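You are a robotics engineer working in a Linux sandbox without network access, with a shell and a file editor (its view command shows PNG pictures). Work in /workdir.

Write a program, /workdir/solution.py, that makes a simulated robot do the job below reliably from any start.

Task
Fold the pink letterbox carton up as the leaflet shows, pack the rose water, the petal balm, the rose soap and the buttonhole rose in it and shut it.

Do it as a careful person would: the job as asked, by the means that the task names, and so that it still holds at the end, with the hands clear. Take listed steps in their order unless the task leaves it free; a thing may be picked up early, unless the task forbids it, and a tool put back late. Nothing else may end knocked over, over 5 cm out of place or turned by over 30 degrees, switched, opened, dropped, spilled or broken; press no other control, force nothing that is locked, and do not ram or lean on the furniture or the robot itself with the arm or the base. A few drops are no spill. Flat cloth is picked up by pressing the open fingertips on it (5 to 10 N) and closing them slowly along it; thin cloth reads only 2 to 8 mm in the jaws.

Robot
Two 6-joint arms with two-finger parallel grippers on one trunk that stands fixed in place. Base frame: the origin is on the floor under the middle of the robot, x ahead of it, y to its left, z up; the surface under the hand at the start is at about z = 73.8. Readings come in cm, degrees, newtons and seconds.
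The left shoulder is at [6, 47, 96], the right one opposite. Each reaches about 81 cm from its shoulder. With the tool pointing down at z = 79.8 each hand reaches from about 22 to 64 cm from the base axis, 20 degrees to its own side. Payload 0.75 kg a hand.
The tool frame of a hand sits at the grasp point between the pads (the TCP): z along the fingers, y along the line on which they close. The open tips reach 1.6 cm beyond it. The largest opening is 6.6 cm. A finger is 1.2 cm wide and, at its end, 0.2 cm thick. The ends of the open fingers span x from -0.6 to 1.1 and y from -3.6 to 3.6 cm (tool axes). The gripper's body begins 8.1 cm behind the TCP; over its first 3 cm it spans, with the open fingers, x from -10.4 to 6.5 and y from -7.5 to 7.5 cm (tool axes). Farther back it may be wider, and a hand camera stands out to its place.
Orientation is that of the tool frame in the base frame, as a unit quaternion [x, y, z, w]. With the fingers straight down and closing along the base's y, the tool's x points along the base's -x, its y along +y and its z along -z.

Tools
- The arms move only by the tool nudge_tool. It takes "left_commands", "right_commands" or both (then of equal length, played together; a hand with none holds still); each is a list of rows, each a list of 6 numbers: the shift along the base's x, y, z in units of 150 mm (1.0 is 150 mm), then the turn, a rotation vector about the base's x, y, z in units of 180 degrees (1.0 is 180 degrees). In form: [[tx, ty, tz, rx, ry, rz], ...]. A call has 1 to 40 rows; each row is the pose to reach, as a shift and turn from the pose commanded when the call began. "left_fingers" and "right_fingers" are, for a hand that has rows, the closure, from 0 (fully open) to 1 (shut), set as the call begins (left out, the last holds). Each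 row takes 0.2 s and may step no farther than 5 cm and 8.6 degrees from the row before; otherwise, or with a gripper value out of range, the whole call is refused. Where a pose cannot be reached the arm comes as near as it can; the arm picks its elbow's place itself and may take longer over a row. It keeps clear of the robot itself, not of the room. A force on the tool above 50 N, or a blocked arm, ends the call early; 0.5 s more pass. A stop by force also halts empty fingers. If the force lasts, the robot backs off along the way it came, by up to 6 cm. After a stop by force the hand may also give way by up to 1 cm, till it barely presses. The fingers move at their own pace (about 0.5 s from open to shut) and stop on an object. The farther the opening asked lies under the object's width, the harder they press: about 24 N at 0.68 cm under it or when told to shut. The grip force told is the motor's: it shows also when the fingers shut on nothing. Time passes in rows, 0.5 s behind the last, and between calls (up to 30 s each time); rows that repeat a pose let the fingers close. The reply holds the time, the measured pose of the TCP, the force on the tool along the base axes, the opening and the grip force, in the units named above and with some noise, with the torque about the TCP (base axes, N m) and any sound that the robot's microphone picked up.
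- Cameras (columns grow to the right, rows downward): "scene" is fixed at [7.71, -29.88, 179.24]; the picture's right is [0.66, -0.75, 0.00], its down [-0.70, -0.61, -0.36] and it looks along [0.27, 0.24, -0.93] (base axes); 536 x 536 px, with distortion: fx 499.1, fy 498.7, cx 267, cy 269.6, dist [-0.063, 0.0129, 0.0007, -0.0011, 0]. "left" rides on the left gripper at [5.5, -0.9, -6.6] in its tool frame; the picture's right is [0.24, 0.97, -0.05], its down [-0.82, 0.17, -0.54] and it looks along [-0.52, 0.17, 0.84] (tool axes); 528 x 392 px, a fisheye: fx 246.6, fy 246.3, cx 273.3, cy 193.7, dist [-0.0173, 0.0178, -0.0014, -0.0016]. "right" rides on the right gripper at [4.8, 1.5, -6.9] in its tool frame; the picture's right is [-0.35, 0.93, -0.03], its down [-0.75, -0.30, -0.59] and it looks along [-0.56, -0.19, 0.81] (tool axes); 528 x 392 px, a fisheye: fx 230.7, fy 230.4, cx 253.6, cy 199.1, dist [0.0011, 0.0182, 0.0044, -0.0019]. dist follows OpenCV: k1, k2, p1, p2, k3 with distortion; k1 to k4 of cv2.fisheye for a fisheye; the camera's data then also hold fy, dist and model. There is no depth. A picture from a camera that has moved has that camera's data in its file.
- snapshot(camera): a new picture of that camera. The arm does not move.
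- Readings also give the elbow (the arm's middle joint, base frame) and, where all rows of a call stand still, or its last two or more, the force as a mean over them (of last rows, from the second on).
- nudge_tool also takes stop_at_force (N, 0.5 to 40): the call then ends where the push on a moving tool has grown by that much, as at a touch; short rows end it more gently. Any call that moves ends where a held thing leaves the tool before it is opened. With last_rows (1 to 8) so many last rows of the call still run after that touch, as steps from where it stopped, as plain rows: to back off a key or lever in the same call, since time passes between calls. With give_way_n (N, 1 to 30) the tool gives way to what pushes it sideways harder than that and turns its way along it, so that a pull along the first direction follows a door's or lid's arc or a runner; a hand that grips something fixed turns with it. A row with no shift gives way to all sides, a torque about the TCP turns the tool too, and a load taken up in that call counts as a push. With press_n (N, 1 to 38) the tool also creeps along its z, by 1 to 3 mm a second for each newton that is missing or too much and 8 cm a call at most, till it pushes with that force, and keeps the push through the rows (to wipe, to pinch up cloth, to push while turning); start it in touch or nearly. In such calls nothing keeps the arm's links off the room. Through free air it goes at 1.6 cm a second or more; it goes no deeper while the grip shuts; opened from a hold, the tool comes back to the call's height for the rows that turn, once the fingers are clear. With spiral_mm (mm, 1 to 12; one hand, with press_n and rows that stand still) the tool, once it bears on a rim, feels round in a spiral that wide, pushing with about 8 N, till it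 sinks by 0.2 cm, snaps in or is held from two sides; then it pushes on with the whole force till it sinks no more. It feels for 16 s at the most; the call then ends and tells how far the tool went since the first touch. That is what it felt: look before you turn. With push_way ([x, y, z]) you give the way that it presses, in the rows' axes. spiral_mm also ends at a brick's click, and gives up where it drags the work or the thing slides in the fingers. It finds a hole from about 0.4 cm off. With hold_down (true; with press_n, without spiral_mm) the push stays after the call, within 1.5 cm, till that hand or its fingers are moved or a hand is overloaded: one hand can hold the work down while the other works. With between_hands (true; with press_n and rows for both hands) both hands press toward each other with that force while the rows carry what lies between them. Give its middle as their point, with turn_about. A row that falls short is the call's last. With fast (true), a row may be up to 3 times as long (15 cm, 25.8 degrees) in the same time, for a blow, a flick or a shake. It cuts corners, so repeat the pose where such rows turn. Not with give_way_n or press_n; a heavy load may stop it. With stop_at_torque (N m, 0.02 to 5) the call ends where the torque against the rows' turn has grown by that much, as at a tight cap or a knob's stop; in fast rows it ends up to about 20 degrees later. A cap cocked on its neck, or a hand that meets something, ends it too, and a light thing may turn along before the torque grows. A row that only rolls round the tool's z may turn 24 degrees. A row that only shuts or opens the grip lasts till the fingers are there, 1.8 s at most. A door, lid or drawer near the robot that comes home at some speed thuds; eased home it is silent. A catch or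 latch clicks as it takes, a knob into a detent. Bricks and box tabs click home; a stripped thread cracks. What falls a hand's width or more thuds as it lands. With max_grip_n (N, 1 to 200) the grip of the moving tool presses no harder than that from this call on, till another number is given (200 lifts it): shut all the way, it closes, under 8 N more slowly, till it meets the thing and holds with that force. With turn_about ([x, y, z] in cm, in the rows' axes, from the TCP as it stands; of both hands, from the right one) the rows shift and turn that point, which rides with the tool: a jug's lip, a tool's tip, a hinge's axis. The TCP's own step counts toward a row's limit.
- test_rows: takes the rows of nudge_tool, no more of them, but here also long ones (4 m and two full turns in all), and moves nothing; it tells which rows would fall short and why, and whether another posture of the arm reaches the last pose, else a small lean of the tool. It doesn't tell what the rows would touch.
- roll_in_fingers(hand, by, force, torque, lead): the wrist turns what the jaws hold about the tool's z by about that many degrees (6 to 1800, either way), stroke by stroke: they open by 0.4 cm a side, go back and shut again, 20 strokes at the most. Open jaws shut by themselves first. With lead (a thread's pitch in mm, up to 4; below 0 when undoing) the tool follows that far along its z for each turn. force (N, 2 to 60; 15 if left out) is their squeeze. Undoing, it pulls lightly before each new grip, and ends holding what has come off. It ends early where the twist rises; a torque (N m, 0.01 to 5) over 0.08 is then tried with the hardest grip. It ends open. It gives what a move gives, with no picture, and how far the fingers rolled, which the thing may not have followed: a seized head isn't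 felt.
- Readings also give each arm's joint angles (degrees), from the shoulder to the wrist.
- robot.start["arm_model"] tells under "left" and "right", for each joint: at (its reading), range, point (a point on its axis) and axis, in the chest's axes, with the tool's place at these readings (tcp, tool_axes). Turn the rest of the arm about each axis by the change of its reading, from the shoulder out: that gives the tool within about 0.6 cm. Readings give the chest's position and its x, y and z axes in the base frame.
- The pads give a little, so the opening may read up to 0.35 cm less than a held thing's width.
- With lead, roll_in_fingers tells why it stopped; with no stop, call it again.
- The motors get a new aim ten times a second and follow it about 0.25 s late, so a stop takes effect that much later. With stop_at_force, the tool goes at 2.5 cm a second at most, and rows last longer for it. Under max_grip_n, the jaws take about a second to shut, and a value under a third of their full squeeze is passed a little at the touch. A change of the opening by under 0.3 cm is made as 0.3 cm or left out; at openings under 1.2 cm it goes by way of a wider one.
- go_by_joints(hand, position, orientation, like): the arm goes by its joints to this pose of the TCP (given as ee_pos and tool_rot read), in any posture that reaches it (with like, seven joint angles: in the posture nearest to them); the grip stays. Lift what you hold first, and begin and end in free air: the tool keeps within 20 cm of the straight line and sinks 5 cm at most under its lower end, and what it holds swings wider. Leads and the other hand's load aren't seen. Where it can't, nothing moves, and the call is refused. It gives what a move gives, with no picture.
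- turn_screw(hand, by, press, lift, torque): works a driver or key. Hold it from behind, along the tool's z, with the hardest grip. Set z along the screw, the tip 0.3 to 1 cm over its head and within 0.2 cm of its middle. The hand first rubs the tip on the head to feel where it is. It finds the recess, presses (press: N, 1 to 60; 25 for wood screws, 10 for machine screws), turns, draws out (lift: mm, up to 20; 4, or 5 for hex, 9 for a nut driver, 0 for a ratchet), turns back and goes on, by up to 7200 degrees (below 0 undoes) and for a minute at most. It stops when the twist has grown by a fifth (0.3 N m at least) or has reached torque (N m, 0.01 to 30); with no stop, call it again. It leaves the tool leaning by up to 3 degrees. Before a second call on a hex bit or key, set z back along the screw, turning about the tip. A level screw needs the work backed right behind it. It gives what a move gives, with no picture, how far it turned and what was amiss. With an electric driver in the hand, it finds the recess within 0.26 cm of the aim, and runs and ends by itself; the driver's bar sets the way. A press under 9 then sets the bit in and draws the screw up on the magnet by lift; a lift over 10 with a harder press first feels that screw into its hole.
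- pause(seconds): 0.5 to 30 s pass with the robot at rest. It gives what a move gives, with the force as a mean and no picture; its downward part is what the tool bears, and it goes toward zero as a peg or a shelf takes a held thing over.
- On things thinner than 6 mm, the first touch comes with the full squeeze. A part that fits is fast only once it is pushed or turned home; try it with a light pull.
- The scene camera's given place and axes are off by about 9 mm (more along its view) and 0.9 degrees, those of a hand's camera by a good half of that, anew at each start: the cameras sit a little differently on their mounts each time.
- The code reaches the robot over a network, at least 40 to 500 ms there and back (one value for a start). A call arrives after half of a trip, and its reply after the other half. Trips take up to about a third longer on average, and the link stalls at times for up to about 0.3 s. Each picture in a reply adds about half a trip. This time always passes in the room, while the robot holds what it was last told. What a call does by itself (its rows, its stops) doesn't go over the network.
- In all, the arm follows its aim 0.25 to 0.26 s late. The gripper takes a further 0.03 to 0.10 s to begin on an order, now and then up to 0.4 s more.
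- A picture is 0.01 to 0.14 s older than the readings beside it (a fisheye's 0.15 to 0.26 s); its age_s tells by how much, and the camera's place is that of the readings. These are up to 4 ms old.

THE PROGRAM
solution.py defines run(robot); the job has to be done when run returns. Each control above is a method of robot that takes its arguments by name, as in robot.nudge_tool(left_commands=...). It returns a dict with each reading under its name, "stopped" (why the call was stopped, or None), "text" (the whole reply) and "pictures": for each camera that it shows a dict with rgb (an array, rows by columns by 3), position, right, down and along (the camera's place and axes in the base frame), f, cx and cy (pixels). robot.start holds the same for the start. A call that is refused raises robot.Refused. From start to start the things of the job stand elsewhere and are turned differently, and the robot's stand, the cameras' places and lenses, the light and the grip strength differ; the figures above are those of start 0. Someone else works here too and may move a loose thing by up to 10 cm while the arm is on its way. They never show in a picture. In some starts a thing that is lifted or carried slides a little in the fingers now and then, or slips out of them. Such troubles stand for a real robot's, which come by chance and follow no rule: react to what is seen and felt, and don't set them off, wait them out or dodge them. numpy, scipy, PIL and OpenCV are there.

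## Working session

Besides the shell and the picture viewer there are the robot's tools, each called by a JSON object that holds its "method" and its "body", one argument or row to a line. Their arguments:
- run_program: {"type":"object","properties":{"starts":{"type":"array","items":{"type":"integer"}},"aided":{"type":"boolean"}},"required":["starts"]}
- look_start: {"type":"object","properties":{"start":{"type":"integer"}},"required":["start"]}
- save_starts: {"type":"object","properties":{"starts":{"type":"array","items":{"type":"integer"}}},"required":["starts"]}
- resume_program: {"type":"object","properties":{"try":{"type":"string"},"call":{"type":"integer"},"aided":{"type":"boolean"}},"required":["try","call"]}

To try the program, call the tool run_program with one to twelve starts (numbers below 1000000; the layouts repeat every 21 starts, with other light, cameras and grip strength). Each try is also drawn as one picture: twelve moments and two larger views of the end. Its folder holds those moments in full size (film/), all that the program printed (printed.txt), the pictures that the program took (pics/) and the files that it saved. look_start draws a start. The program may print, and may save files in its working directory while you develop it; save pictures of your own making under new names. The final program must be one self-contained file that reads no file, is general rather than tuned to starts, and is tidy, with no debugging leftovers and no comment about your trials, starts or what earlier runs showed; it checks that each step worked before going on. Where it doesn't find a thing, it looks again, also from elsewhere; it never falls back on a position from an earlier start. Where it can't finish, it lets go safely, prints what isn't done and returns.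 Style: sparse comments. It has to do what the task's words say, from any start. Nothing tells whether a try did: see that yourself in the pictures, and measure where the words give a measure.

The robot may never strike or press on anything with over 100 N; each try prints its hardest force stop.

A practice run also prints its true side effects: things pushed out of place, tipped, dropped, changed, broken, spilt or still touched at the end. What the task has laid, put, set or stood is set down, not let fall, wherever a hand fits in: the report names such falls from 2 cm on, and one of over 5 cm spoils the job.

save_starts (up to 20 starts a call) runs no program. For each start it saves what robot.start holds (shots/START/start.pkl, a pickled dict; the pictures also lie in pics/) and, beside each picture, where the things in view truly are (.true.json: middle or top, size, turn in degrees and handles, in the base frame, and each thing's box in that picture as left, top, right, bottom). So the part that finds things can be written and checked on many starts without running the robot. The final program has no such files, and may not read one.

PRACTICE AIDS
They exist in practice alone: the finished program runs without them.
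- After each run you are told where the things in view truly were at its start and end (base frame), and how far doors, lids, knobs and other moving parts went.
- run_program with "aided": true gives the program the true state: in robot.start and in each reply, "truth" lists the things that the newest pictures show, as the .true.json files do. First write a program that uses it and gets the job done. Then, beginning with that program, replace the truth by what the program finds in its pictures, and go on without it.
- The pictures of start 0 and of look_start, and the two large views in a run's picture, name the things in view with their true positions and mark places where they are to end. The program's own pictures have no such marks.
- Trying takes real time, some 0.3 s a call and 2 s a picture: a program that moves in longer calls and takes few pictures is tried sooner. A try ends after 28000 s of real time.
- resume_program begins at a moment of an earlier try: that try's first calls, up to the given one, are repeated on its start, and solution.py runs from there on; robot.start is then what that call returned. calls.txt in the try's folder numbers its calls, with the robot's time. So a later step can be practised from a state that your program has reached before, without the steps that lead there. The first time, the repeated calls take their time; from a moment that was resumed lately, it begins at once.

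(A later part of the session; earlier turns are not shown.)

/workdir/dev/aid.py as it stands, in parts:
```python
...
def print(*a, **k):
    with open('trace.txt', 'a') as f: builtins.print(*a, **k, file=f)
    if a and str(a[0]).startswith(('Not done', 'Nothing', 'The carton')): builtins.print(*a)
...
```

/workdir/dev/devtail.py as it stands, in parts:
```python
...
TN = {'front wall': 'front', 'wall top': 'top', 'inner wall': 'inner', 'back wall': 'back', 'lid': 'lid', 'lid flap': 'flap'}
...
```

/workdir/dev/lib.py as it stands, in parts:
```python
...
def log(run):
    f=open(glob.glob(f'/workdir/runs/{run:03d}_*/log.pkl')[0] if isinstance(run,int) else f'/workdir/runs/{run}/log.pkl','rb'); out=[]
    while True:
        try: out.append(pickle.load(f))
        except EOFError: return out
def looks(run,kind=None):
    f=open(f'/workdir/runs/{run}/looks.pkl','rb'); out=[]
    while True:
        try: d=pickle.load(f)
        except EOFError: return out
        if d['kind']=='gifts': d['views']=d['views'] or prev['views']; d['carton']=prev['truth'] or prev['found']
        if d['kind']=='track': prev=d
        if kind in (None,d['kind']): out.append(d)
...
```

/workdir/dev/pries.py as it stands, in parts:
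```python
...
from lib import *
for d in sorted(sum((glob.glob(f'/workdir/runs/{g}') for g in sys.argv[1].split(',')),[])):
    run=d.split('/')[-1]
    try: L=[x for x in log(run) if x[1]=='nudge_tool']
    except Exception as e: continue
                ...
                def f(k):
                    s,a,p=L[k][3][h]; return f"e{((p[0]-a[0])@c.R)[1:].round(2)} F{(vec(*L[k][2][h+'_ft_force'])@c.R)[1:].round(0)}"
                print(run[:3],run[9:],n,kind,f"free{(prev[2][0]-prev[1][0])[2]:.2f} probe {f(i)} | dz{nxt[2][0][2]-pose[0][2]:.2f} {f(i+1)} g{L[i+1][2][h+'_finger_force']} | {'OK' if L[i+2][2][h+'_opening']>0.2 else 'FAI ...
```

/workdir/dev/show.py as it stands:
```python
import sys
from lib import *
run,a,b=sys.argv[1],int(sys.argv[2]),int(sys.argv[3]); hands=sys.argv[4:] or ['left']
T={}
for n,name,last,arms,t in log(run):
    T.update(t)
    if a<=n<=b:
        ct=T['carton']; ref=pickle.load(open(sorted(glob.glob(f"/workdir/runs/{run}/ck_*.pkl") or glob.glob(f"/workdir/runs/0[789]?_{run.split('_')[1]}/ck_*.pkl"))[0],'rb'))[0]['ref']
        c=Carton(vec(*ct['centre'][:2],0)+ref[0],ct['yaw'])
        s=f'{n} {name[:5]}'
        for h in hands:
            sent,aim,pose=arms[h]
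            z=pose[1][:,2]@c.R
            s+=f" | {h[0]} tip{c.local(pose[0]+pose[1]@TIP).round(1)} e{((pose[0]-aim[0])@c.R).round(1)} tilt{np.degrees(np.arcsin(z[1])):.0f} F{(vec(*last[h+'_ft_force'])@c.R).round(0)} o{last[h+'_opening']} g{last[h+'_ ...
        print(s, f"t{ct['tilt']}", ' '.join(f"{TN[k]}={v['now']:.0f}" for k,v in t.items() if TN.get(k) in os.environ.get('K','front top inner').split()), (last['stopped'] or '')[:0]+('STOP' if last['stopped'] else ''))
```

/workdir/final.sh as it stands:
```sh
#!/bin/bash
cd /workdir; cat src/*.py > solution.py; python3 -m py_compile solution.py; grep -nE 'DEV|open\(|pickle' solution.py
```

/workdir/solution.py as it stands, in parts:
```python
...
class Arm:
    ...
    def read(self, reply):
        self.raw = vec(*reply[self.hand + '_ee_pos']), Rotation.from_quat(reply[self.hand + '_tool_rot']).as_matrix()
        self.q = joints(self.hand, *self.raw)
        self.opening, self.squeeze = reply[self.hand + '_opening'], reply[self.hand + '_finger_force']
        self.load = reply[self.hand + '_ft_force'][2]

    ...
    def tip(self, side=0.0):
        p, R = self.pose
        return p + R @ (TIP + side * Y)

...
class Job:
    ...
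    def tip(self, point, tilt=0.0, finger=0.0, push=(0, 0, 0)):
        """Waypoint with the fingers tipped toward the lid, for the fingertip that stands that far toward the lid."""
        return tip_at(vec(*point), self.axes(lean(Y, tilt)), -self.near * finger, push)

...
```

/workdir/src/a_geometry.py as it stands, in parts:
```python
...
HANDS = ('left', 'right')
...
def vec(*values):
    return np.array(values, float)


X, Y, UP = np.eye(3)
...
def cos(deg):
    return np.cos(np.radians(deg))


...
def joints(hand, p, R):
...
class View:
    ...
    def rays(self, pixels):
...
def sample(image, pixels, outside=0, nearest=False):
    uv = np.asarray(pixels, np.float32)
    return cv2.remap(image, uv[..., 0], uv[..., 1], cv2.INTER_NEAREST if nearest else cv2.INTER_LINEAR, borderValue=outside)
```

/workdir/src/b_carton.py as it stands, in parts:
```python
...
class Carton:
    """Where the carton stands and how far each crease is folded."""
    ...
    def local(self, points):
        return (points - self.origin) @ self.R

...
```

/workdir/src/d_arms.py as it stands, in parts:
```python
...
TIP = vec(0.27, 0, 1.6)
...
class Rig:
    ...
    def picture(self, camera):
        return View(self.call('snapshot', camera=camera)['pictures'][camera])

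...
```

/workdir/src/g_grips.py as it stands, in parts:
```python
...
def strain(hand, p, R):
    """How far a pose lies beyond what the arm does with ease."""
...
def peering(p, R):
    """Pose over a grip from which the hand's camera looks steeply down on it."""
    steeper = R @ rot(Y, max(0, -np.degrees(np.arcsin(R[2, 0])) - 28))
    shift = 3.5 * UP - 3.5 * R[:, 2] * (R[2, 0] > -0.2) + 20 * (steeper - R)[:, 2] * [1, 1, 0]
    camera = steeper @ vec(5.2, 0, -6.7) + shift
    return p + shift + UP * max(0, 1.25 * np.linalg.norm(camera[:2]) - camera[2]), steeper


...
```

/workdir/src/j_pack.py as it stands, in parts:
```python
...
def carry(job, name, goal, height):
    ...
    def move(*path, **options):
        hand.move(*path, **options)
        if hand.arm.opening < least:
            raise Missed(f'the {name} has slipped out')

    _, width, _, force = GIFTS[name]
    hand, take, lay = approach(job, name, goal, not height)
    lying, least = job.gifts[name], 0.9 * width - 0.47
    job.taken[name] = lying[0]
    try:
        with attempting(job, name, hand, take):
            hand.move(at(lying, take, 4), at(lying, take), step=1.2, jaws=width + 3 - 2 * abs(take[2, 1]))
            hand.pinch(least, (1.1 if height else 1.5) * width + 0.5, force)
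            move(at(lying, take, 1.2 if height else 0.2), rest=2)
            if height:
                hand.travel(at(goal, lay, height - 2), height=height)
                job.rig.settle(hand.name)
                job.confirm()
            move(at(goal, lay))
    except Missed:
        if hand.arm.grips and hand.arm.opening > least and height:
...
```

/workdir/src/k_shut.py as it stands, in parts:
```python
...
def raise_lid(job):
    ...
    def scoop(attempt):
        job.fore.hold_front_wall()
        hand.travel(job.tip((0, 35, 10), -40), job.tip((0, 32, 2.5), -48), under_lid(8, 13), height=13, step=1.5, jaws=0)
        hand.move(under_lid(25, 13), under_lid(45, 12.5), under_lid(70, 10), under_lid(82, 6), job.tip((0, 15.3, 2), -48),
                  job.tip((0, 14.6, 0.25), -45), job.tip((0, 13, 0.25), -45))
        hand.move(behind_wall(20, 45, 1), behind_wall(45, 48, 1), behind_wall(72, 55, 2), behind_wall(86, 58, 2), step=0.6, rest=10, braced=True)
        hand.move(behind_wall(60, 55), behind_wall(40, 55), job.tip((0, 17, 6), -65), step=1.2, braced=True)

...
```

```bash
cd /workdir/dev; export OMP_NUM_THREADS=1 OPENBLAS_NUM_THREADS=1; cat > showu.py <<'E'
import sys
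from lib import *
run,a,b=sys.argv[1],int(sys.argv[2]),int(sys.argv[3]); hands=sys.argv[4:] or ['left']
lk=looks(run,'track')
for n,name,last,arms,t in log(run):
    if a<=n<=b:
        k=[k for k in lk if k['n']<=n][-1]; o,yaw,ang=k['found']; c=Carton(o,yaw)
        if k['n']==n: print(n,'look',o.round(1),round(yaw,1),{x:round(v) for x,v in ang.items() if x in os.environ.get('K','back lid flap wing+ wing-').split()})
        if name=='snapshot': continue
        s=f'{n} {name[:5]}'
        for h in hands:
            sent,aim,pose=arms[h]
            z=pose[1][:,2]@c.R; tip=pose[0]+pose[1]@TIP
            s+=f" | {h[0]} tip{(tip if os.environ.get('B') else c.local(tip)).round(1)} e{((pose[0]-aim[0])@c.R).round(1)} z{(pose[1][:,2] if os.environ.get('B') else z).round(2)} F{(vec(*last[h+'_ft_force'])@c.R).round(0)} o{last[h+'_opening']} g{last[h+'_finger_force']}"
        print(s.replace('  ',' '), 'STOP' if last['stopped'] else '')
E
python3 showu.py 103_start1018 400 440 right; B=1 python3 showu.py 103_start1035 343 366 right
```

```text
400 nudge | r tip[ 0.2 26.4 9. ] e[ 0.2 0.1 -0.1] z[ 0.  0.34 -0.94] F[ 2. -1. 5.] o0.18 g32.7 
401 nudge | r tip[ 0.2 27.6 8.5] e[ 0.2 -0. -0. ] z[ 0.  -0.04 -1. ] F[-7. -7. -3.] o0.18 g32.8 
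402 nudge | r tip[ 0.2 27.9 14. ] e[0.2 0.1 0.2] z[-0.01 -0.05 -1. ] F[ 0. 0. -6.] o2.98 g0.0 
406 nudge | r tip[-0.2 26.5 2. ] e[-0.2 0.2 -0.2] z[-0.  -0.75 -0.67] F[6. 3. 4.] o0.0 g26.0 
407 nudge | r tip[-0.2 14.4 0.7] e[-0.2 1.4 0.4] z[ 0.  -0.71 -0.7 ] F[-2. -2. 1.] o0.0 g0.1 STOP
408 nudge | r tip[-0.2 14.5 0.7] e[ 0.  0.1 -0. ] z[-0.  -0.71 -0.7 ] F[-2. -2. 1.] o0.0 g0.0 
409 nudge | r tip[-0.1 14.6 0.6] e[ 0.  0.1 -0.1] z[-0.  -0.71 -0.7 ] F[-2. -2. -0.] o0.0 g0.0 
410 nudge | r tip[-0.1 13.2 2.7] e[ 0.1 -1.2 1.9] z[-0.01 -0.74 -0.67] F[ 1. -15. 12.] o6.2 g0.0 
411 nudge | r tip[ 0. 16.6 9.7] e[ 0.2 0.6 -0.6] z[-0.  -0.7 -0.71] F[ 1. 2. -5.] o6.54 g0.1 
412 go_by | r tip[ 0.2 16.7 9.7] e[ 0.3 0.6 -0.6] z[ 0.01 -0.69 -0.72] F[ 2. 2. -4.] o6.55 g0.0 
413 nudge | r tip[ 0.3 16.6 9.7] e[ 0.5 0.6 -1.6] z[ 0.02 -0.69 -0.72] F[ 2. 2. -4.] o6.55 g0.1 
414 nudge | r tip[ 0.3 16.6 9.7] e[ 0.5 0.6 -1.6] z[ 0.02 -0.69 -0.72] F[ 1. 1. -4.] o6.55 g0.1 
415 nudge | r tip[ 0.3 16.6 9.7] e[ 0.5 0.6 -1.6] z[ 0.02 -0.69 -0.72] F[ 2. 3. -4.] o6.55 g0.0 
416 go_by | r tip[ 0.3 16.6 9.7] e[ 0.5 0.6 -1.6] z[ 0.02 -0.69 -0.72] F[ 2. 3. -4.] o6.55 g0.1 
420 nudge | r tip[ 0.4 16.8 9.7] e[ 0.5 0.6 -1.6] z[ 0.02 -0.69 -0.72] F[ 2. 2. -4.] o6.55 g0.0 
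421 nudge | r tip[-0.8 10.6 6.8] e[-0.8 0.5 0.7] z[-0.01 -0.96 -0.27] F[ 8. 21. 15.] o6.46 g0.0 
422 nudge | r tip[-1.  6.3 7.9] e[-1.  0.3 2. ] z[-0.02 -0.55 -0.83] F[10. 26. 20.] o6.47 g0.2 
423 nudge | r tip[-0.9 5.7 7.5] e[-0.9 -0.3 1.6] z[-0.02 -0.55 -0.83] F[-0. 4. 11.] o6.6 g1.4 
427 nudge | r tip[0.8 7. 6.6] e[-0.5 -0.2 0.8] z[-0.03 -0.54 -0.84] F[-1. 2. 4.] o6.59 g0.8 
428 nudge | r tip[0.8 7. 6.6] e[-0.5 -0.2 0.7] z[-0.03 -0.54 -0.84] F[0. 1. 4.] o6.58 g1.1 
429 nudge | r tip[0.8 7. 6.6] e[-0.5 -0.2 0.7] z[-0.03 -0.54 -0.84] F[-0. 1. 5.] o6.58 g0.3 
430 go_by | r tip[0.8 7. 6.6] e[-0.5 -0.2 0.7] z[-0.03 -0.54 -0.84] F[1. 2. 4.] o6.58 g0.7 
431 nudge | r tip[0.8 7. 6.8] e[ 0. -0.  0.2] z[-0.03 -0.54 -0.84] F[ 2. 3. -5.] o6.54 g0.0 
432 nudge | r tip[0.8 7. 6.8] e[ 0. -0.  0.2] z[-0.03 -0.54 -0.84] F[ 2. 2. -4.] o6.55 g0.1 
433 nudge | r tip[ 0.8 8.1 16.5] e[-0.1 -0.1 0. ] z[-0.04 -0.54 -0.84] F[ 0. 1. -5.] o6.55 g0.0 
434 go_by | r tip[ 1.1 8.4 16.3] e[ 0.2 0.2 -0.1] z[-0.02 -0.52 -0.85] F[ 4. 3. -1.] o6.55 g0.0 
438 nudge | r tip[ 1.  8.3 16.3] e[ 0.2 0.2 -1.1] z[-0.02 -0.52 -0.85] F[3. 1. 0.] o6.55 g0.1 
439 nudge | r tip[-0.2 24.1 8.1] e[-0.2 0.1 0.2] z[-0.  -0.94 -0.34] F[5. 1. 4.] o6.55 g0.0 
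440 nudge | r tip[-0.2 10.1 6.3] e[-0.2 -0.  0.3] z[ 0.  -0.96 -0.27] F[5. 6. 6.] o6.58 g0.7 
343 nudge | r tip[ 29.4 -45.3 104.8] e[-0.4 -0.2 0.4] z[ 0.02 0.  -1. ] F[7. 0. 3.] o6.6 g0.0 
344 nudge | r tip[ 29.4 -45.3 104.8] e[-0.4 -0.2 0.4] z[ 0.02 0.  -1. ] F[7. 0. 3.] o6.6 g0.0 
345 nudge | r tip[ 28.2 -35.1 82.5] e[-0. -0.1 0.1] z[-0.25 -0.09 -0.96] F[2. 1. 4.] o6.6 g0.1 
347 nudge | r tip[ 27.7 -35.2 77.2] e[0.3 0.1 1.7] z[-0.25 -0.08 -0.97] F[-1. 0. 7.] o6.6 g0.3 STOP
348 go_by | r tip[ 27.6 -35.2 77.2] e[-0. 0. -0.] z[-0.25 -0.08 -0.96] F[0. 0. 8.] o6.6 g0.0 
349 nudge | r tip[ 27.6 -35.2 77.2] e[-0. -0. 0.] z[-0.25 -0.08 -0.96] F[-2. -2. 10.] o6.6 g0.1 
350 nudge | r tip[ 27.6 -35.2 77.2] e[-0. -0.1 0. ] z[-0.25 -0.09 -0.96] F[-0. -3. 13.] o6.56 g0.1 
351 nudge | r tip[ 27.9 -35.1 87.2] e[-0.2 -0.  0.1] z[-0.25 -0.09 -0.96] F[-1. -0. -6.] o6.6 g0.1 
352 go_by | r tip[ 27.7 -35.2 87.5] e[-0.4 -0.1 0.4] z[-0.27 -0.09 -0.96] F[-3. -1. -3.] o6.6 g0.1 
353 nudge | r tip[ 27.7 -35.2 87.6] e[-0.4 -0.1 -0.6] z[-0.27 -0.09 -0.96] F[-5. -1. -3.] o6.6 g0.1 
354 nudge | r tip[ 29.5 -45. 105. ] e[-0.3 0.1 0.6] z[ 0.02 -0.  -1. ] F[ 2. 1. -5.] o6.6 g0.0 
358 nudge | r tip[ 27.3 -34.9 93.2] e[ 0.5 -5.4 14. ] z[-0.11 0.16 -0.98] F[ 1. -1. 4.] o6.6 g0.1 
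359 nudge | r tip[ 26.2 -29.3 79.2] e[0.3 0.1 0.1] z[-0.21 0.18 -0.96] F[3. 1. 3.] o6.6 g0.0 
360 nudge | r tip[ 26. -29.3 79.4] e[0.1 0.1 0.3] z[-0.2  0.19 -0.96] F[ 7. 2. -4.] o6.6 g0.0 
361 nudge | r tip[ 25.8 -29.6 78.9] e[-0.1 -0.1 -0.2] z[-0.21 0.18 -0.96] F[2. 1. 4.] o6.6 g0.1 
363 nudge | r tip[ 25.5 -30.  75.4] e[-0.2 -0.2 -0.2] z[-0.2  0.18 -0.96] F[3. 2. 3.] o6.6 g0.0 
364 nudge | r tip[ 25.5 -30.1 75.2] e[-0.2 -0.3 -0.3] z[-0.2  0.17 -0.96] F[3. 1. 4.] o4.56 g9.0 
365 nudge | r tip[ 25.5 -30.  76.8] e[-0.1 -0.2 0.1] z[-0.2  0.18 -0.96] F[ 2. 2. -6.] o4.56 g9.2 
366 nudge | r tip[38.7 -5.3 83.6] e[-4.9 -6.3 -0.4] z[ 0.11 0.  -0.99] F[-9. -9. -2.] o4.56 g9.6 
```

```bash
cd /workdir/dev; export OMP_NUM_THREADS=1 OPENBLAS_NUM_THREADS=1; cat > scoops.py <<'E'
import sys
from lib import *
for d in sorted(sum((glob.glob(f'/workdir/runs/{g}') for g in sys.argv[1].split(',')),[])):
    run=d.split('/')[-1]
    A=log(run); L=[x for x in A if x[1]=='nudge_tool']; lk=looks(run,'track'); pr=None
    for i in range(2,len(L)-2):
        n=L[i][0]; ks=[k for k in lk if k['n']<=n]
        if not ks: continue
        o,yaw,ang=ks[-1]['found']; c=Carton(o,yaw)
        for h in HANDS:
            sent,aim,pose=L[i][3][h]; prev=L[i-1][3][h]
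            at=c.local(aim[0]+aim[1]@TIP)
            def f(k):
                s,a,p=L[k][3][h]; return f"e{((p[0]-a[0])@c.R)[1:].round(2)} F{(vec(*L[k][2][h+'_ft_force'])@c.R)[1:].round(0)}"
            if at[1]>25 and abs(aim[1][2,2]+cos(10))<1e-3 and abs(prev[1][0][2]-aim[0][2]-1.4)<0.01: pr=f(i)
            if np.linalg.norm(at-[0,13,0.25])<0.03:
                tb=[f"{TN[k]}={v['now']:.0f}" for k,v in L[i][4].items() if TN.get(k) in ('back','lid')]
                print(run[:3],run[9:],n,f"probe {pr} | {f(i)} {tb} | {f(i+1)} | b{ang['back']:.0f} l{ang['lid']:.0f}".replace('  ',' '))
E
python3 scoops.py '101_*,102_*,103_*'
```

```text
101 116 394 probe e[0.  0.51] F[ 5. 30.] | e[ 0.43 -0.11] F[17. 12.] ['lid=46', 'back=33'] | e[ 0.03 -0.24] F[7. 3.] | b10 l12
101 210 437 probe e[0.16 0.25] F[ 7. 24.] | e[ 0.12 -0.19] F[4. 5.] ['lid=47', 'back=34'] | e[ 0.25 -0.43] F[7. 3.] | b6 l14
101 211 417 probe e[ 0.15 -0.1 ] F[ 3. 17.] | e[ 0.04 -0.38] F[5. 4.] ['lid=47', 'back=33'] | e[ 0.14 -0.5 ] F[8. 3.] | b13 l7
101 213 501 probe e[0.06 0.47] F[ 3. 24.] | e[0.19 0.13] F[6. 5.] ['lid=47', 'back=33'] | e[ 0.16 -0.05] F[8. 4.] | b6 l14
101 215 410 probe e[-0.02 0.46] F[ 1. 20.] | e[-0.01 0.1 ] F[5. 4.] ['lid=47', 'back=34'] | e[ 0.13 -0.11] F[7. 3.] | b4 l18
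101 217 413 probe e[-0.15 0.39] F[ 2. 27.] | e[-0.03 -0.05] F[6. 4.] ['back=34', 'lid=45'] | e[ 0.13 -0.18] F[9. 4.] | b4 l20
101 225 475 probe e[0.16 0.45] F[ 2. 27.] | e[0.09 0.04] F[6. 5.] ['back=34', 'lid=44'] | e[-0.02 -0.13] F[8. 5.] | b2 l20
101 226 407 probe e[0.03 0.43] F[ 5. 24.] | e[-0.09 -0.03] F[5. 5.] ['lid=47', 'back=35'] | e[-0.09 -0.23] F[6. 3.] | b4 l17
101 229 431 probe e[0.05 0.35] F[ 2. 25.] | e[0.03 0.12] F[6. 3.] ['back=34', 'lid=47'] | e[ 0.03 -0.18] F[7. 5.] | b2 l20
101 230 411 probe e[0.09 0.6 ] F[ 3. 24.] | e[ 0.01 -0.03] F[5. 5.] ['lid=46', 'back=34'] | e[ 0.14 -0.16] F[9. 4.] | b3 l17
102 1010 438 probe e[0.23 0.47] F[ 4. 24.] | e[ 0.67 -0.07] F[18. 15.] [] | e[ 0.28 -0.46] F[8. 4.] | b6 l16
102 1012 447 probe e[-0.16 0.52] F[ 4. 30.] | e[0.08 0.07] F[6. 4.] [] | e[ 0.03 -0.05] F[7. 3.] | b10 l11
102 1016 371 probe e[0.05 0.5 ] F[ 1. 21.] | e[0.09 0.1 ] F[5. 4.] [] | e[-0.01 -0.03] F[8. 4.] | b10 l12
102 1017 382 probe e[0.2 0.25] F[ 5. 27.] | e[ 0.29 -0.24] F[11. 8.] [] | e[ 0.09 -0.4 ] F[9. 4.] | b4 l17
102 1018 549 probe e[0.03 0.59] F[ 4. 30.] | e[0.01 0.04] F[5. 5.] [] | e[ 0.12 -0.06] F[8. 4.] | b3 l18
102 1020 377 probe e[0.18 0.4 ] F[ 5. 24.] | e[ 0.33 -0.2 ] F[8. 5.] [] | e[ 0.23 -0.41] F[8. 4.] | b8 l12
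102 1021 423 probe e[0.17 0.35] F[ 3. 30.] | e[0.03 0.12] F[6. 4.] [] | e[ 0.08 -0.16] F[6. 4.] | b7 l12
102 1022 421 probe e[-0.03 0.44] F[ 2. 19.] | e[0.01 0.15] F[6. 4.] [] | e[ 0.07 -0.2 ] F[8. 4.] | b4 l16
102 1023 366 probe e[0.13 0.49] F[ 3. 28.] | e[ 0.43 -0.13] F[15. 15.] [] | e[ 0.29 -0.36] F[9. 3.] | b10 l14
102 1025 398 probe e[0.14 0.33] F[ 3. 26.] | e[ 0.09 -0.16] F[6. 4.] [] | e[ 0.13 -0.32] F[7. 3.] | b7 l14
102 1026 437 probe e[0.07 0.34] F[ 6. 22.] | e[0.1 0.15] F[5. 5.] [] | e[ 0.07 -0.16] F[6. 3.] | b3 l18
102 216 399 probe e[0.14 0.13] F[ 2. 25.] | e[ 0.1 -0.31] F[7. 5.] [] | e[ 0.11 -0.35] F[7. 3.] | b5 l13
103 1018 407 probe e[0.11 0.59] F[ 4. 38.] | e[1.4 0.43] F[-2. 1.] [] | e[ 0.07 -0.01] F[-2. 1.] | b11 l9
103 1026 396 probe e[0.2 0.34] F[ 6. 22.] | e[0.12 0.07] F[5. 4.] [] | e[ 0.04 -0.03] F[6. 3.] | b5 l16
103 1029 417 probe e[0.05 0.24] F[ 1. 19.] | e[0.06 0. ] F[5. 3.] [] | e[-0.07 0.02] F[6. 4.] | b1 l18
103 1030 433 probe e[0.13 0.03] F[ 1. 24.] | e[ 0.15 -0.32] F[5. 4.] [] | e[ 0.14 -0.49] F[7. 4.] | b2 l16
103 1032 422 probe e[0.18 0.54] F[ 5. 32.] | e[0.03 0.03] F[6. 4.] [] | e[ 0.12 -0.11] F[9. 4.] | b10 l8
103 1034 428 probe e[0.11 0.34] F[ 3. 26.] | e[0.09 0.02] F[6. 4.] [] | e[ 0.06 -0.14] F[7. 4.] | b4 l14
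103 1035 424 probe e[0.13 0.15] F[ 2. 24.] | e[0.04 0.04] F[5. 4.] [] | e[-0.  -0.03] F[8. 4.] | b2 l13
103 1036 389 probe e[0.09 0.39] F[ 2. 21.] | e[0.02 0.11] F[6. 4.] [] | e[ 0.07 -0.15] F[9. 5.] | b12 l2
103 1040 367 probe e[0.18 0.53] F[ 2. 24.] | e[ 0.03 -0.01] F[5. 3.] [] | e[ 0.1 -0.16] F[8. 4.] | b8 l15
103 1045 394 probe e[0.1 0.46] F[ 6. 31.] | e[ 0.1 -0.13] F[7. 6.] [] | e[ 0.14 -0.46] F[7. 3.] | b8 l11
103 1048 391 probe e[0.02 0.36] F[ 2. 21.] | e[-0.01 0.11] F[5. 4.] [] | e[ 0.01 -0.11] F[7. 3.] | b3 l16
103 1049 403 probe e[0.11 0.55] F[ 3. 28.] | e[ 0.04 -0.03] F[6. 4.] [] | e[ 0.09 -0.2 ] F[7. 4.] | b4 l16
```

```bash
cd /workdir; python3 - <<'E'
def rep(f,old,new):
    s=open(f).read(); assert s.count(old)==1,(f,old); open(f,'w').write(s.replace(old,new))
rep('src/k_shut.py',"job.tip((0, 14.6, 0.25), -45), job.tip((0, 13, 0.25), -45))","job.tip((0, 14.6, 0.7), -45), job.tip((0, 13, 0.7), -45))")
rep('src/j_pack.py',"""            hand.move(at(lying, take, 4), at(lying, take), step=1.2, jaws=width + 3 - 2 * abs(take[2, 1]))
""","""            hand.move(at(lying, take, 4), step=1.2, jaws=width + 3 - 2 * abs(take[2, 1]))
            hand.move(at(lying, take), step=0.5, stop_at_force=25)
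""")
E
./final.sh; wc solution.py; head -30 solution.py; grep -n "#" solution.py | grep -v "# -----"; python3 -m pyflakes solution.py 2>&1 | head; awk 'length>150' solution.py | wc -l; python3 - <<'E'
import ast,re,collections
s=open('/workdir/solution.py').read(); t=ast.parse(s)
names=[n.name for n in ast.walk(t) if isinstance(n,(ast.FunctionDef,ast.ClassDef))]+[x.id for n in t.body if isinstance(n,ast.Assign) for tg in n.targets for x in ast.walk(tg) if isinstance(x,ast.Name)]
print('unused',[n for n in set(names) if len(re.findall(r'\b'+n+r'\b',s))<2])
E
cat src/g_gifts.py src/g_grips.py
```

```text
 1904 12161 92792 solution.py
"""Folds the letterbox carton, packs the four gifts in it and shuts it."""
import re
from contextlib import contextmanager, suppress
from functools import lru_cache, partial

import cv2
import numpy as np
from numpy.lib.stride_tricks import sliding_window_view
from scipy.optimize import least_squares
from scipy.spatial.transform import Rotation

HANDS = ('left', 'right')
SIDE = {'left': 1, 'right': -1}
REACH = 59.2
OPEN = 6.6


class Missed(Exception):
    """An attempt at a step went wrong."""


class Failed(Exception):
    """The job cannot be finished."""


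# ---------------------------------------------------------------- geometry

def vec(*values):
    return np.array(values, float)

173:# Carton frame: origin under the middle of its bottom, +Y toward the lid, Z up. '+' and '-' name the two X sides.
774:# name: length, width, height, grip force
1370:            # As the hand tips back, the inner pad lifts the tabs over the bottom.
1388:            # Between the pads the tabs only creep into their slots; once they are in, they snap home as the jaws open.
python3.13: No module named pyflakes
1
unused ['on_level', 'run']
# ---------------------------------------------------------------- finding the gifts

# name: length, width, height, grip force
GIFTS = {'rose water': (7.2, 3.2, 2.6, 12), 'petal balm': (5.0, 5.0, 2.4, 12), 'rose soap': (5.6, 3.6, 2.2, 10),
         'buttonhole rose': (11.6, 0.8, 4.0, 6)}
WATER, BALM, SOAP, ROSE = GIFTS
ON_RIM = 'petal balm on its rim'

CELL, PATCH = 0.3, 30
TINTS = {'pale': (-0.3, 0.7, 0.6), 'red': (1, -1, 0), 'green': (-0.7, 1, -0.3), 'blue': (-1, 0, 1), 'light': (1, 0, 0)}


def gift_marks(name, along, size):
    """What a gift looks like from above: a tint, where it is strong, where it is weak, and by about how much."""
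    x, y = np.meshgrid(*[np.float32(CELL / size * np.arange(-PATCH, PATCH + 1))] * 2)
    u, v = x * float(cos(along)) + y * float(sin(along)), y * float(cos(along)) - x * float(sin(along))

    def box(length, width, middle=0.0):
        return np.clip(0.5 + np.minimum(length / 2 - abs(u - middle), width / 2 - abs(v)) / CELL, 0, 1)

    def disc(radius):
        return np.clip(0.5 + (radius - np.hypot(u, v)) / CELL, 0, 1)

    if name == WATER:
        label, rim, near = box(4.2, 2.4), box(5.8, 3.6) - box(4.6, 2.6), box(7.4, 5.2)
        return [('blue', rim, label, 0.2), ('blue', rim, box(11, 9) - near, 0.8), ('blue', near, box(11, 9) - near, 0.5),
                *[('light', label * half, rim * half, 0.45) for s in (1, -1) for half in (s * u > 1.6, s * v > 0.6)]]
    if name == SOAP:
        band, round_it = box(2.2, 3.4), box(8, 6) - box(6, 4)
        return [('red', band, round_it, 0.5), *[mark for s in (1, -1) for end in [box(1.5, 3.3, 2 * s)]
                                                for mark in (('red', band, end, 0.7), ('pale', end, round_it * (s * u > 1), 0.3))]]
    if name == ON_RIM:
        return [('pale', box(3.4, 2.2), (box(7, 4.8) - box(5, 3)) * half, 0.3) for s in (1, -1) for half in (s * u > 2.5, s * v > 1.5)]
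    if name == BALM:
        sectors = [x * cos(a) + y * sin(a) > 0.96 * np.hypot(x, y) for a in range(0, 360, 30)]
        return [('pale', (disc(2.4) - disc(1.8)) * sector, (disc(3.2) - disc(2.6)) * sector, 0.3) for sector in sectors]
    return [('red', disc(1.5), disc(3.3) - disc(2.5), 0.8), ('green', box(3, 0.7, 3.7), disc(1.5), 1.3),
            *[('green', box(5.5, 0.6, 5.4), (box(5.5, 3, 5.4) - box(5.5, 1.4, 5.4)) * (s * v > 0), 0.2) for s in (1, -1)]]


@lru_cache
def gift_patterns(name):
    """Directions in which a gift may lie, in several sizes, and for each of its marks the tint and the filters."""
    shapes = [(along, size) for along in range(0, {BALM: 1, ROSE: 360}.get(name, 180), 4) for size in np.linspace(0.88, 1.12, 5 - 2 * (name == ROSE))]
    return [along for along, _ in shapes], [
        (marks[0][0], np.float32([(strong / strong.sum() - weak / weak.sum()).ravel() / by for _, strong, weak, by in marks]).T)
        for marks in zip(*[gift_marks(name, *shape) for shape in shapes])]


def sightings(view, table, names, corners):
    """Blobs in a top view of the table and how much each is like a gift: likeness, name, middle, direction."""
    xs, ys = (np.arange(low - 11, high + 11, CELL) for low, high in zip(*corners))
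    ground = np.stack(np.meshgrid(xs, ys, table), -1)[:, :, 0]
    pixels = view.project(ground + 2.3 * UP)
    top = np.log(sample(cv2.GaussianBlur(view.rgb, (0, 0), 0.6), pixels) + 12)
    tints = {tint: top @ np.float32(mix) for tint, mix in TINTS.items()}
    seen = 1 - cv2.blur(np.float32(sample(robot_mask(view), pixels, 1, True)), (23, 23))
    tints['pale'] = cv2.morphologyEx(tints['pale'], cv2.MORPH_CLOSE, np.ones((3, 3)))
    for name in names:
        main, blur, reach = tints[{WATER: 'blue', SOAP: 'red', ROSE: 'red'}.get(name, 'pale')], 5 if name in (WATER, ROSE) else 3, PATCH + 7
        blobs = (seen * (cv2.GaussianBlur(main, (0, 0), blur) - cv2.GaussianBlur(main, (0, 0), 2 * blur)))[reach:-reach, reach:-reach]
        peaks = np.argwhere((blobs == cv2.dilate(blobs, np.ones((15, 15)))) & (blobs > 0.02))
        alongs, marks = gift_patterns(name)
        for j, i in sorted(peaks, key=lambda peak: -blobs[tuple(peak)])[:{BALM: 30, ROSE: 6}.get(name, 14)]:
            patches = {tint: sliding_window_view(tints[tint], (2 * PATCH + 1,) * 2)[j:j + 15, i:i + 15].reshape(225, -1) for tint in dict(marks)}
            contrasts = np.array([patches[tint] @ filters for tint, filters in marks]).clip(0.02)
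            cell, shape = np.unravel_index(np.log(np.arcsinh(contrasts)).sum(0).argmax(), contrasts.shape[1:])
            at = j + PATCH + cell // 15, i + PATCH + cell % 15
            yield np.exp(np.log(np.tanh(contrasts[:, cell, shape])).mean()) * (seen[at] if name == BALM else 1), name, ground[at], alongs[shape]


def find_gifts(views, table, corners=((16, -78), (86, 78)), lenience=0.0):
    """The middle and the direction of each gift that the pictures show. Those that could pass for another are settled first."""
    seen, found = [sighting for view in views for sighting in sightings(view, table, GIFTS, corners)], {}
    for name, least in ((WATER, 0.6), (ROSE, 0.6), (SOAP, 0.75 - lenience), (BALM, 0.85 - lenience)):
        likeness, _, at, along = max((s for s in seen if s[1] == name), key=lambda s: s[0], default=[0] * 4)
        if likeness > least:
            found[name] = at + 3.2 * (name == ROSE) * vec(cos(along), sin(along), 0), along
            seen = [s for s in seen if np.linalg.norm(s[2] - at) > 3]
    return found


def find_table(views, table, things):
    """The table's two ends and its near edge, each as outward normal and distance: the first long edges beyond the things on it."""
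    ground = np.stack(np.meshgrid(np.arange(12, 72, 0.5), np.arange(-95, 95, 0.5), table, indexing='ij'), -1)[:, :, 0]
    points, slopes = [], []
    for view in views:
        pixels = view.project(ground)
        top = cv2.GaussianBlur(np.log(sample(view.rgb, pixels) + 12), (0, 0), 1)
        seen = cv2.dilate(sample(robot_mask(view), pixels, 1, True), np.ones((5, 5))) == 0
        points.append(ground[seen, :2])
        slopes.append(np.stack(np.gradient(top - 0.6 * top.mean(2, keepdims=True), axis=(0, 1)), -1)[seen])
    points, slopes = np.vstack(points), np.vstack(slopes)

    def edge(direction, among):
        out, along = rot(UP, direction)[:2, :2].T
        steps = np.linalg.norm(slopes[among] @ out, axis=1) - 2 * np.linalg.norm(slopes[among] @ along, axis=1)
        first = (things @ out).max() + 2
        lines = np.int32(points[among] @ out - first + 1).clip(0)
        strength = (np.bincount(lines, steps.clip(0, 0.02), 2) / (np.bincount(lines, minlength=2) + 100))[1:]
        return strength.max(), out, first + np.argmax(strength >= 0.6 * strength.max())

    def rim(yaw):
        ends = [edge(yaw + a, points[:, 0] > 28) for a in (90, -90)]
        return ends + [edge(yaw + 180, np.all([points @ out < far for _, out, far in ends], axis=0))]

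    return [side[1:] for side in max(map(rim, range(-24, 25)), key=lambda sides: sum(side[0] for side in sides))]


def bare_table(views, table, known):
    """Function that tells how much of some discs is seen to have the colour that the table has at the known points."""
    def colours(view, points):
        tone = np.log(sample(view.rgb, view.project(np.column_stack([points, np.full(len(points), table)]))[None])[0] + 12)
        return tone - 0.8 * tone.mean(1, keepdims=True)

    def share(discs, radius):
        points = (discs[:, None] + radius * np.array([(0, 0)] + [(cos(a), sin(a)) for a in range(0, 360, 45)])).reshape(-1, 2)
        return max([(np.linalg.norm(colours(view, points) - wood, axis=1) < 0.15).mean() for view, wood in woods], default=0)

    seen = [(view, known[sample(robot_mask(view), view.project(np.column_stack([known, np.full(len(known), table)]))[None], 1, True)[0] == 0])
            for view in views]
    woods = [(view, np.median(colours(view, points), axis=0)) for view, points in seen if len(points) > 5]
    return share


# ---------------------------------------------------------------- planning how the gifts are taken and laid

EASY = 90


def arrangements():
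    """Ways to lay the gifts out in the carton: for each its X, Y and the direction of its length."""
    for y in (1, -1):
        for x in (1, -1):
            yield {WATER: (5.4 * x, 0.2 - 1.6 * y, 90), SOAP: (-5.2 * x, 0.2 - 2.6 * y, 90), BALM: (0.5 * x, 0.2 - 2.0 * y, 0),
                   ROSE: (-0.6 * x, 0.2 + 3.8 * y, 90 - 90 * x)}


@lru_cache
def gripper_points(opening):
    """Points on the outside of the fingers, the gripper's body and its camera, in the tool frame."""
    fingers = [(0.27 + x * (0.5 + 0.12 * up), y * (opening / 2 + 0.2 + 0.36 * up), 1.6 - up)
               for up in (0, 2, 4, 5, 6, 8) for x in (-1, 1) for y in (-1, 1)]
    return np.array(fingers + [(0, 7.5, -8.1), (0, -7.5, -8.1), (-10.4, 0, -9), (7.5, 2.5, -6), (7.5, -2.5, -6)])


def strain(hand, p, R):
    """How far a pose lies beyond what the arm does with ease."""
    q = joints(hand, p, R)
    body = p + gripper_points(6)[-5:] @ R.T
    platform = np.minimum(21.5 - body[:, 0], 87 - body[:, 2]).max()
    return (max(0, stretch(hand, p, R) - 57.5) + max(0, 19 - stretch(hand, p, R)) + max(0, platform)
            + 0.2 * (max(0, 16 - q[4]) + max(0, q[4] - 120) + max(0, abs(q[5]) - 165)))


def gripping(name, lying, R):
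    """Pose of the tool that holds a gift lying at a (middle, direction). A leaning hand takes the rose farther from its blossom."""
    middle, along = lying[0], vec(cos(lying[1]), sin(lying[1]), 0)
    if name == ROSE:
        return tip_at(middle + (0.4 + 1.6 * abs(R[:, 2] @ along)) * along + (1.9 + 0.6 * abs(R[2, 1])) * UP + 1.1 * R[:, 2], R)[:2]
    return tip_at(middle + 1.3 * UP + (0.65 - 1.6 * abs(R[2, 1])) * R[:, 2], R)[:2]


def footprint(name, middle, along):
    """A gift as a row of discs: their middles and their radius."""
    length, width = GIFTS[name][:2]
    radius = max(width, 4.4 * (name == ROSE)) / 2
    return middle[:2] + np.linspace(radius - length / 2, length / 2 - radius, 5)[:, None] * [cos(along), sin(along)], radius


def peering(p, R):
    """Pose over a grip from which the hand's camera looks steeply down on it."""
    steeper = R @ rot(Y, max(0, -np.degrees(np.arcsin(R[2, 0])) - 28))
    shift = 3.5 * UP - 3.5 * R[:, 2] * (R[2, 0] > -0.2) + 20 * (steeper - R)[:, 2] * [1, 1, 0]
    camera = steeper @ vec(5.2, 0, -6.7) + shift
    return p + shift + UP * max(0, 1.25 * np.linalg.norm(camera[:2]) - camera[2]), steeper


def plan_grip(job, name, goal, dragged=False):
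    """The cheapest way to take a gift to a (middle, direction): cost, hand and the tool axes for taking and for laying.
    A gift that is only dragged may be held askew."""
    lying, best = job.gifts[name], (np.inf,)
    others = np.vstack([(0, 0)] + [footprint(other, *place)[0] for other, place in job.gifts.items() if other != name])

    def effort(hand, place, R, opening):
        p = gripping(name, place, R)[0]
        points = np.vstack([p + gripper_points(opening) @ R.T, place[0]])
        x, y, z = job.carton.local(points).T
        beyond = np.maximum(abs(x) - 9.6, abs(y - 0.2) - 7.1)
        if beyond[-1] > 0:
            beyond = np.maximum(np.minimum(11 - abs(x), 20 - abs(y - 11)), 2.8 - np.linalg.norm(points[:, None, :2] - others, axis=2).min(1))
        rubs = max(0, np.minimum(6 - z, beyond)[:-1].max())
        failures = sum(np.trace(R.T @ tried) > 2.95 for *who, tried in job.failed_grips if who == [name, hand])
        return 100 * (rubs + max(strain(hand, *pose) for pose in ((p, R), (p + 5 * UP, R), peering(p, R)))) + 15 * failures + abs(joints(hand, p, R)[5]) / 30

    rolls = {BALM: 0, ROSE: 30}.get(name, 20 * dragged)
    flips = [a for a in range(0, 360, 20) if a % 180 == 0 or dragged and (name == BALM or abs(sin(a)) < 0.7)]
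    for hand in HANDS:
        if max(np.linalg.norm((p - shoulder(hand))[:2]) for p in (lying[0], goal[0])) > 76:
            continue
        for cost, pitch, roll, flip in sorted((abs(pitch) + 1.5 * abs(roll) + 60 * abs(sin(flip)) * (name != BALM), pitch, roll, flip)
                                              for pitch in range(-48, 49, 8) for roll in range(-rolls, rolls + 1, 10) for flip in flips):
            if cost >= best[0]:
                break
            held = rot(UP, flip) @ rot(X, roll) @ rot(Y, pitch) @ DOWN
            takes = [rot(UP, lying[1] + a) @ held for a in range(0, 360, 360 if dragged else {BALM: 20, ROSE: 360}.get(name, 180))]
            efforts, lay = [effort(hand, lying, R, OPEN) for R in takes], rot(UP, goal[1]) @ held
            cost += min(efforts) + effort(hand, goal, lay, GIFTS[name][1] + 1)
            if cost < best[0]:
                best = (cost, hand, takes[np.argmin(efforts)], lay)
    return best
```

```bash
cd /workdir; grep -n -A6 "def on_level" src/*.py; grep -n "on_level\|\.rays(\|def rays" src/*.py; awk 'length>150 {print FILENAME": "$0}' src/*.py; cat src/a_geometry.py | sed -n 95,171p
```

```text
src/a_geometry.py:162:    def on_level(self, pixels, z):
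src/a_geometry.py-163-        d = self.rays(pixels)
src/a_geometry.py-164-        return self.p + d * ((z - self.p[2]) / np.minimum(d[..., 2:], -1e-3))
src/a_geometry.py-165-
src/a_geometry.py-166-
src/a_geometry.py-167-def sample(image, pixels, outside=0, nearest=False):
src/a_geometry.py-168-    uv = np.asarray(pixels, np.float32)
src/a_geometry.py:153:    def rays(self, pixels):
src/a_geometry.py:162:    def on_level(self, pixels, z):
src/a_geometry.py:163:        d = self.rays(pixels)
src/g_grips.py:         return 100 * (rubs + max(strain(hand, *pose) for pose in ((p, R), (p + 5 * UP, R), peering(p, R)))) + 15 * failures + abs(joints(hand, p, R)[5]) / 30

def joints(hand, p, R):
    w = p - 19.97 * R[:, 2] - shoulder(hand)
    a, b, d = 30.585, 30.0, np.clip(np.linalg.norm(w), 1, 60.58)
    crank = np.arctan2(5.955, 30)
    waist = heading(w)
    lift = np.degrees(np.arctan2(np.hypot(w[0], w[1]), w[2]) - np.arccos((a * a + d * d - b * b) / (2 * a * d)) - crank)
    bend = np.degrees(np.pi - np.arccos((a * a + b * b - d * d) / (2 * a * b)) + crank)
    M = (rot(UP, waist) @ rot(Y, lift + bend)).T @ R
    return vec(waist, lift, bend, heading(M[:, 2]), np.degrees(np.arccos(np.clip(M[2, 2], -1, 1))), heading([-M[2, 0], M[2, 1]]))


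def arm_chain(hand, q):
    """Elbow, wrist, TCP and tool axes at the joint angles q."""
    upper = rot(UP, q[0]) @ rot(Y, q[1])
    fore = upper @ rot(Y, q[2])
    R = fore @ rot(UP, q[3]) @ rot(Y, q[4]) @ rot(UP, q[5])
    elbow = shoulder(hand) + upper @ vec(5.955, 0, 30)
    wrist = elbow + 30 * fore[:, 2]
    return elbow, wrist, wrist + 19.97 * R[:, 2], R


# ---------------------------------------------------------------- cameras

class View:
    """A picture together with its camera."""

    def __init__(self, picture):
        self.rgb = np.asarray(picture['rgb'], np.float32)
        self.p = vec(*picture['position'])
        self.R = Rotation.from_matrix(np.column_stack([picture[k] for k in ('right', 'down', 'along')])).as_matrix()
        self.f = vec(picture['f'], picture.get('fy', picture['f']))
        self.c = vec(picture['cx'], picture['cy'])
        self.fisheye = picture.get('model') == 'fisheye'
        self.dist = np.r_[picture.get('dist', []), np.zeros(5)]

    def moved(self, shift, rotvec, about):
        other = View.__new__(View)
        other.__dict__.update(self.__dict__)
        R = turn(rotvec)
        other.p, other.R = R @ (self.p - about) + about + shift, R @ self.R
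        return other

    def _lens(self, c):
        d = self.dist
        if self.fisheye:
            r = np.hypot(c[..., 0], c[..., 1]) + 1e-9
            t = np.minimum(np.arctan2(r, c[..., 2]), 1.6)
            return c[..., :2] * (t * (1 + t ** 2 * (d[0] + t ** 2 * (d[1] + t ** 2 * (d[2] + t ** 2 * d[3])))) / r)[..., None]
        depth = np.maximum(c[..., 2], 1e-3)
        a, b = c[..., 0] / depth, c[..., 1] / depth
        r2 = np.minimum(a * a + b * b, 2.0)
        k = 1 + r2 * (d[0] + r2 * (d[1] + r2 * d[4]))
        return np.stack([a * k + 2 * d[2] * a * b + d[3] * (r2 + 2 * a * a), b * k + d[2] * (r2 + 2 * b * b) + 2 * d[3] * a * b], -1)

    def project(self, points):
        return self._lens((points - self.p) @ self.R) * self.f + self.c

    def rays(self, pixels):
        goal = (np.asarray(pixels, float) - self.c) / self.f
        m = goal.copy()
        for _ in range(8):
            r = np.linalg.norm(m, axis=-1, keepdims=True) + 1e-9
            c = np.concatenate([m * np.sin(r) / r, np.cos(r)] if self.fisheye else [m, np.ones_like(r)], -1)
            m = m + goal - self._lens(c)
        return (c / np.linalg.norm(c, axis=-1, keepdims=True)) @ self.R.T

    def on_level(self, pixels, z):
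        d = self.rays(pixels)
        return self.p + d * ((z - self.p[2]) / np.minimum(d[..., 2:], -1e-3))


def sample(image, pixels, outside=0, nearest=False):
    uv = np.asarray(pixels, np.float32)
    return cv2.remap(image, uv[..., 0], uv[..., 1], cv2.INTER_NEAREST if nearest else cv2.INTER_LINEAR, borderValue=outside)
```

```bash
cd /workdir; python3 - <<'E'
def rep(f,old,new):
    s=open(f).read(); assert s.count(old)==1,(f,old); open(f,'w').write(s.replace(old,new))
s=open('src/a_geometry.py').read()
a=s.index("\n    def rays(self"); b=s.index("\n\ndef sample(")
open('src/a_geometry.py','w').write(s[:a]+s[b:])
rep('src/g_grips.py',"""        return 100 * (rubs + max(strain(hand, *pose) for pose in ((p, R), (p + 5 * UP, R), peering(p, R)))) + 15 * failures + abs(joints(hand, p, R)[5]) / 30
""","""        strains = max(strain(hand, *pose) for pose in ((p, R), (p + 5 * UP, R), peering(p, R)))
        return 100 * (rubs + strains) + 15 * failures + abs(joints(hand, p, R)[5]) / 30
""")
E
./final.sh; grep -n "rays" solution.py; sed -n 146,160p solution.py; python3 - <<'E'
import symtable,builtins
s=open('/workdir/solution.py').read(); g={}; exec(compile(s,'s','exec'),g)
def walk(t):
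    for x in t.get_symbols():
        if x.is_global() and x.is_referenced() and x.get_name() not in g and not hasattr(builtins,x.get_name()): print('undefined',x.get_name(),t.get_name())
    for c in t.get_children(): walk(c)
walk(symtable.symtable(s,'s','exec')); print('checked')
E
```

```text
672:        rays = np.float32(P - eye) @ R
673:        reach = -start[..., 2] / (rays[..., 2] + 1e-9)
674:        met = sample(PANEL_MAP, 10 * (start[..., :2] + reach[..., None] * rays[..., :2]) + np.float32([165, 210]), -1, True)
        r2 = np.minimum(a * a + b * b, 2.0)
        k = 1 + r2 * (d[0] + r2 * (d[1] + r2 * d[4]))
        return np.stack([a * k + 2 * d[2] * a * b + d[3] * (r2 + 2 * a * a), b * k + d[2] * (r2 + 2 * b * b) + 2 * d[3] * a * b], -1)

    def project(self, points):
        return self._lens((points - self.p) @ self.R) * self.f + self.c


def sample(image, pixels, outside=0, nearest=False):
    uv = np.asarray(pixels, np.float32)
    return cv2.remap(image, uv[..., 0], uv[..., 1], cv2.INTER_NEAREST if nearest else cv2.INTER_LINEAR, borderValue=outside)


# ---------------------------------------------------------------- the carton
# Carton frame: origin under the middle of its bottom, +Y toward the lid, Z up. '+' and '-' name the two X sides.
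undefined panel top
checked
```

```bash
cd /workdir; grep -n "\bpanel\b" solution.py | head
```

```text
193:OUTLINES = [np.array(panel[3], np.float32) for panel in PANELS.values()]
197:    """Points along the outlines and slots: panel number, place, outward normal and the panel beyond, if any."""
200:    for k, (panel, loop) in enumerate(list(enumerate(OUTLINES)) + slots):
208:                rows.append([panel, *p, 0, *out, 0, max(others, default=-1)])
256:        """Edge samples in the base frame: place, outward normal and the panel's normal."""
634:    """Which panel covers each square millimetre of the blank."""
732:        """Steps that turn a panel with, and without, the one that hangs on it."""
```

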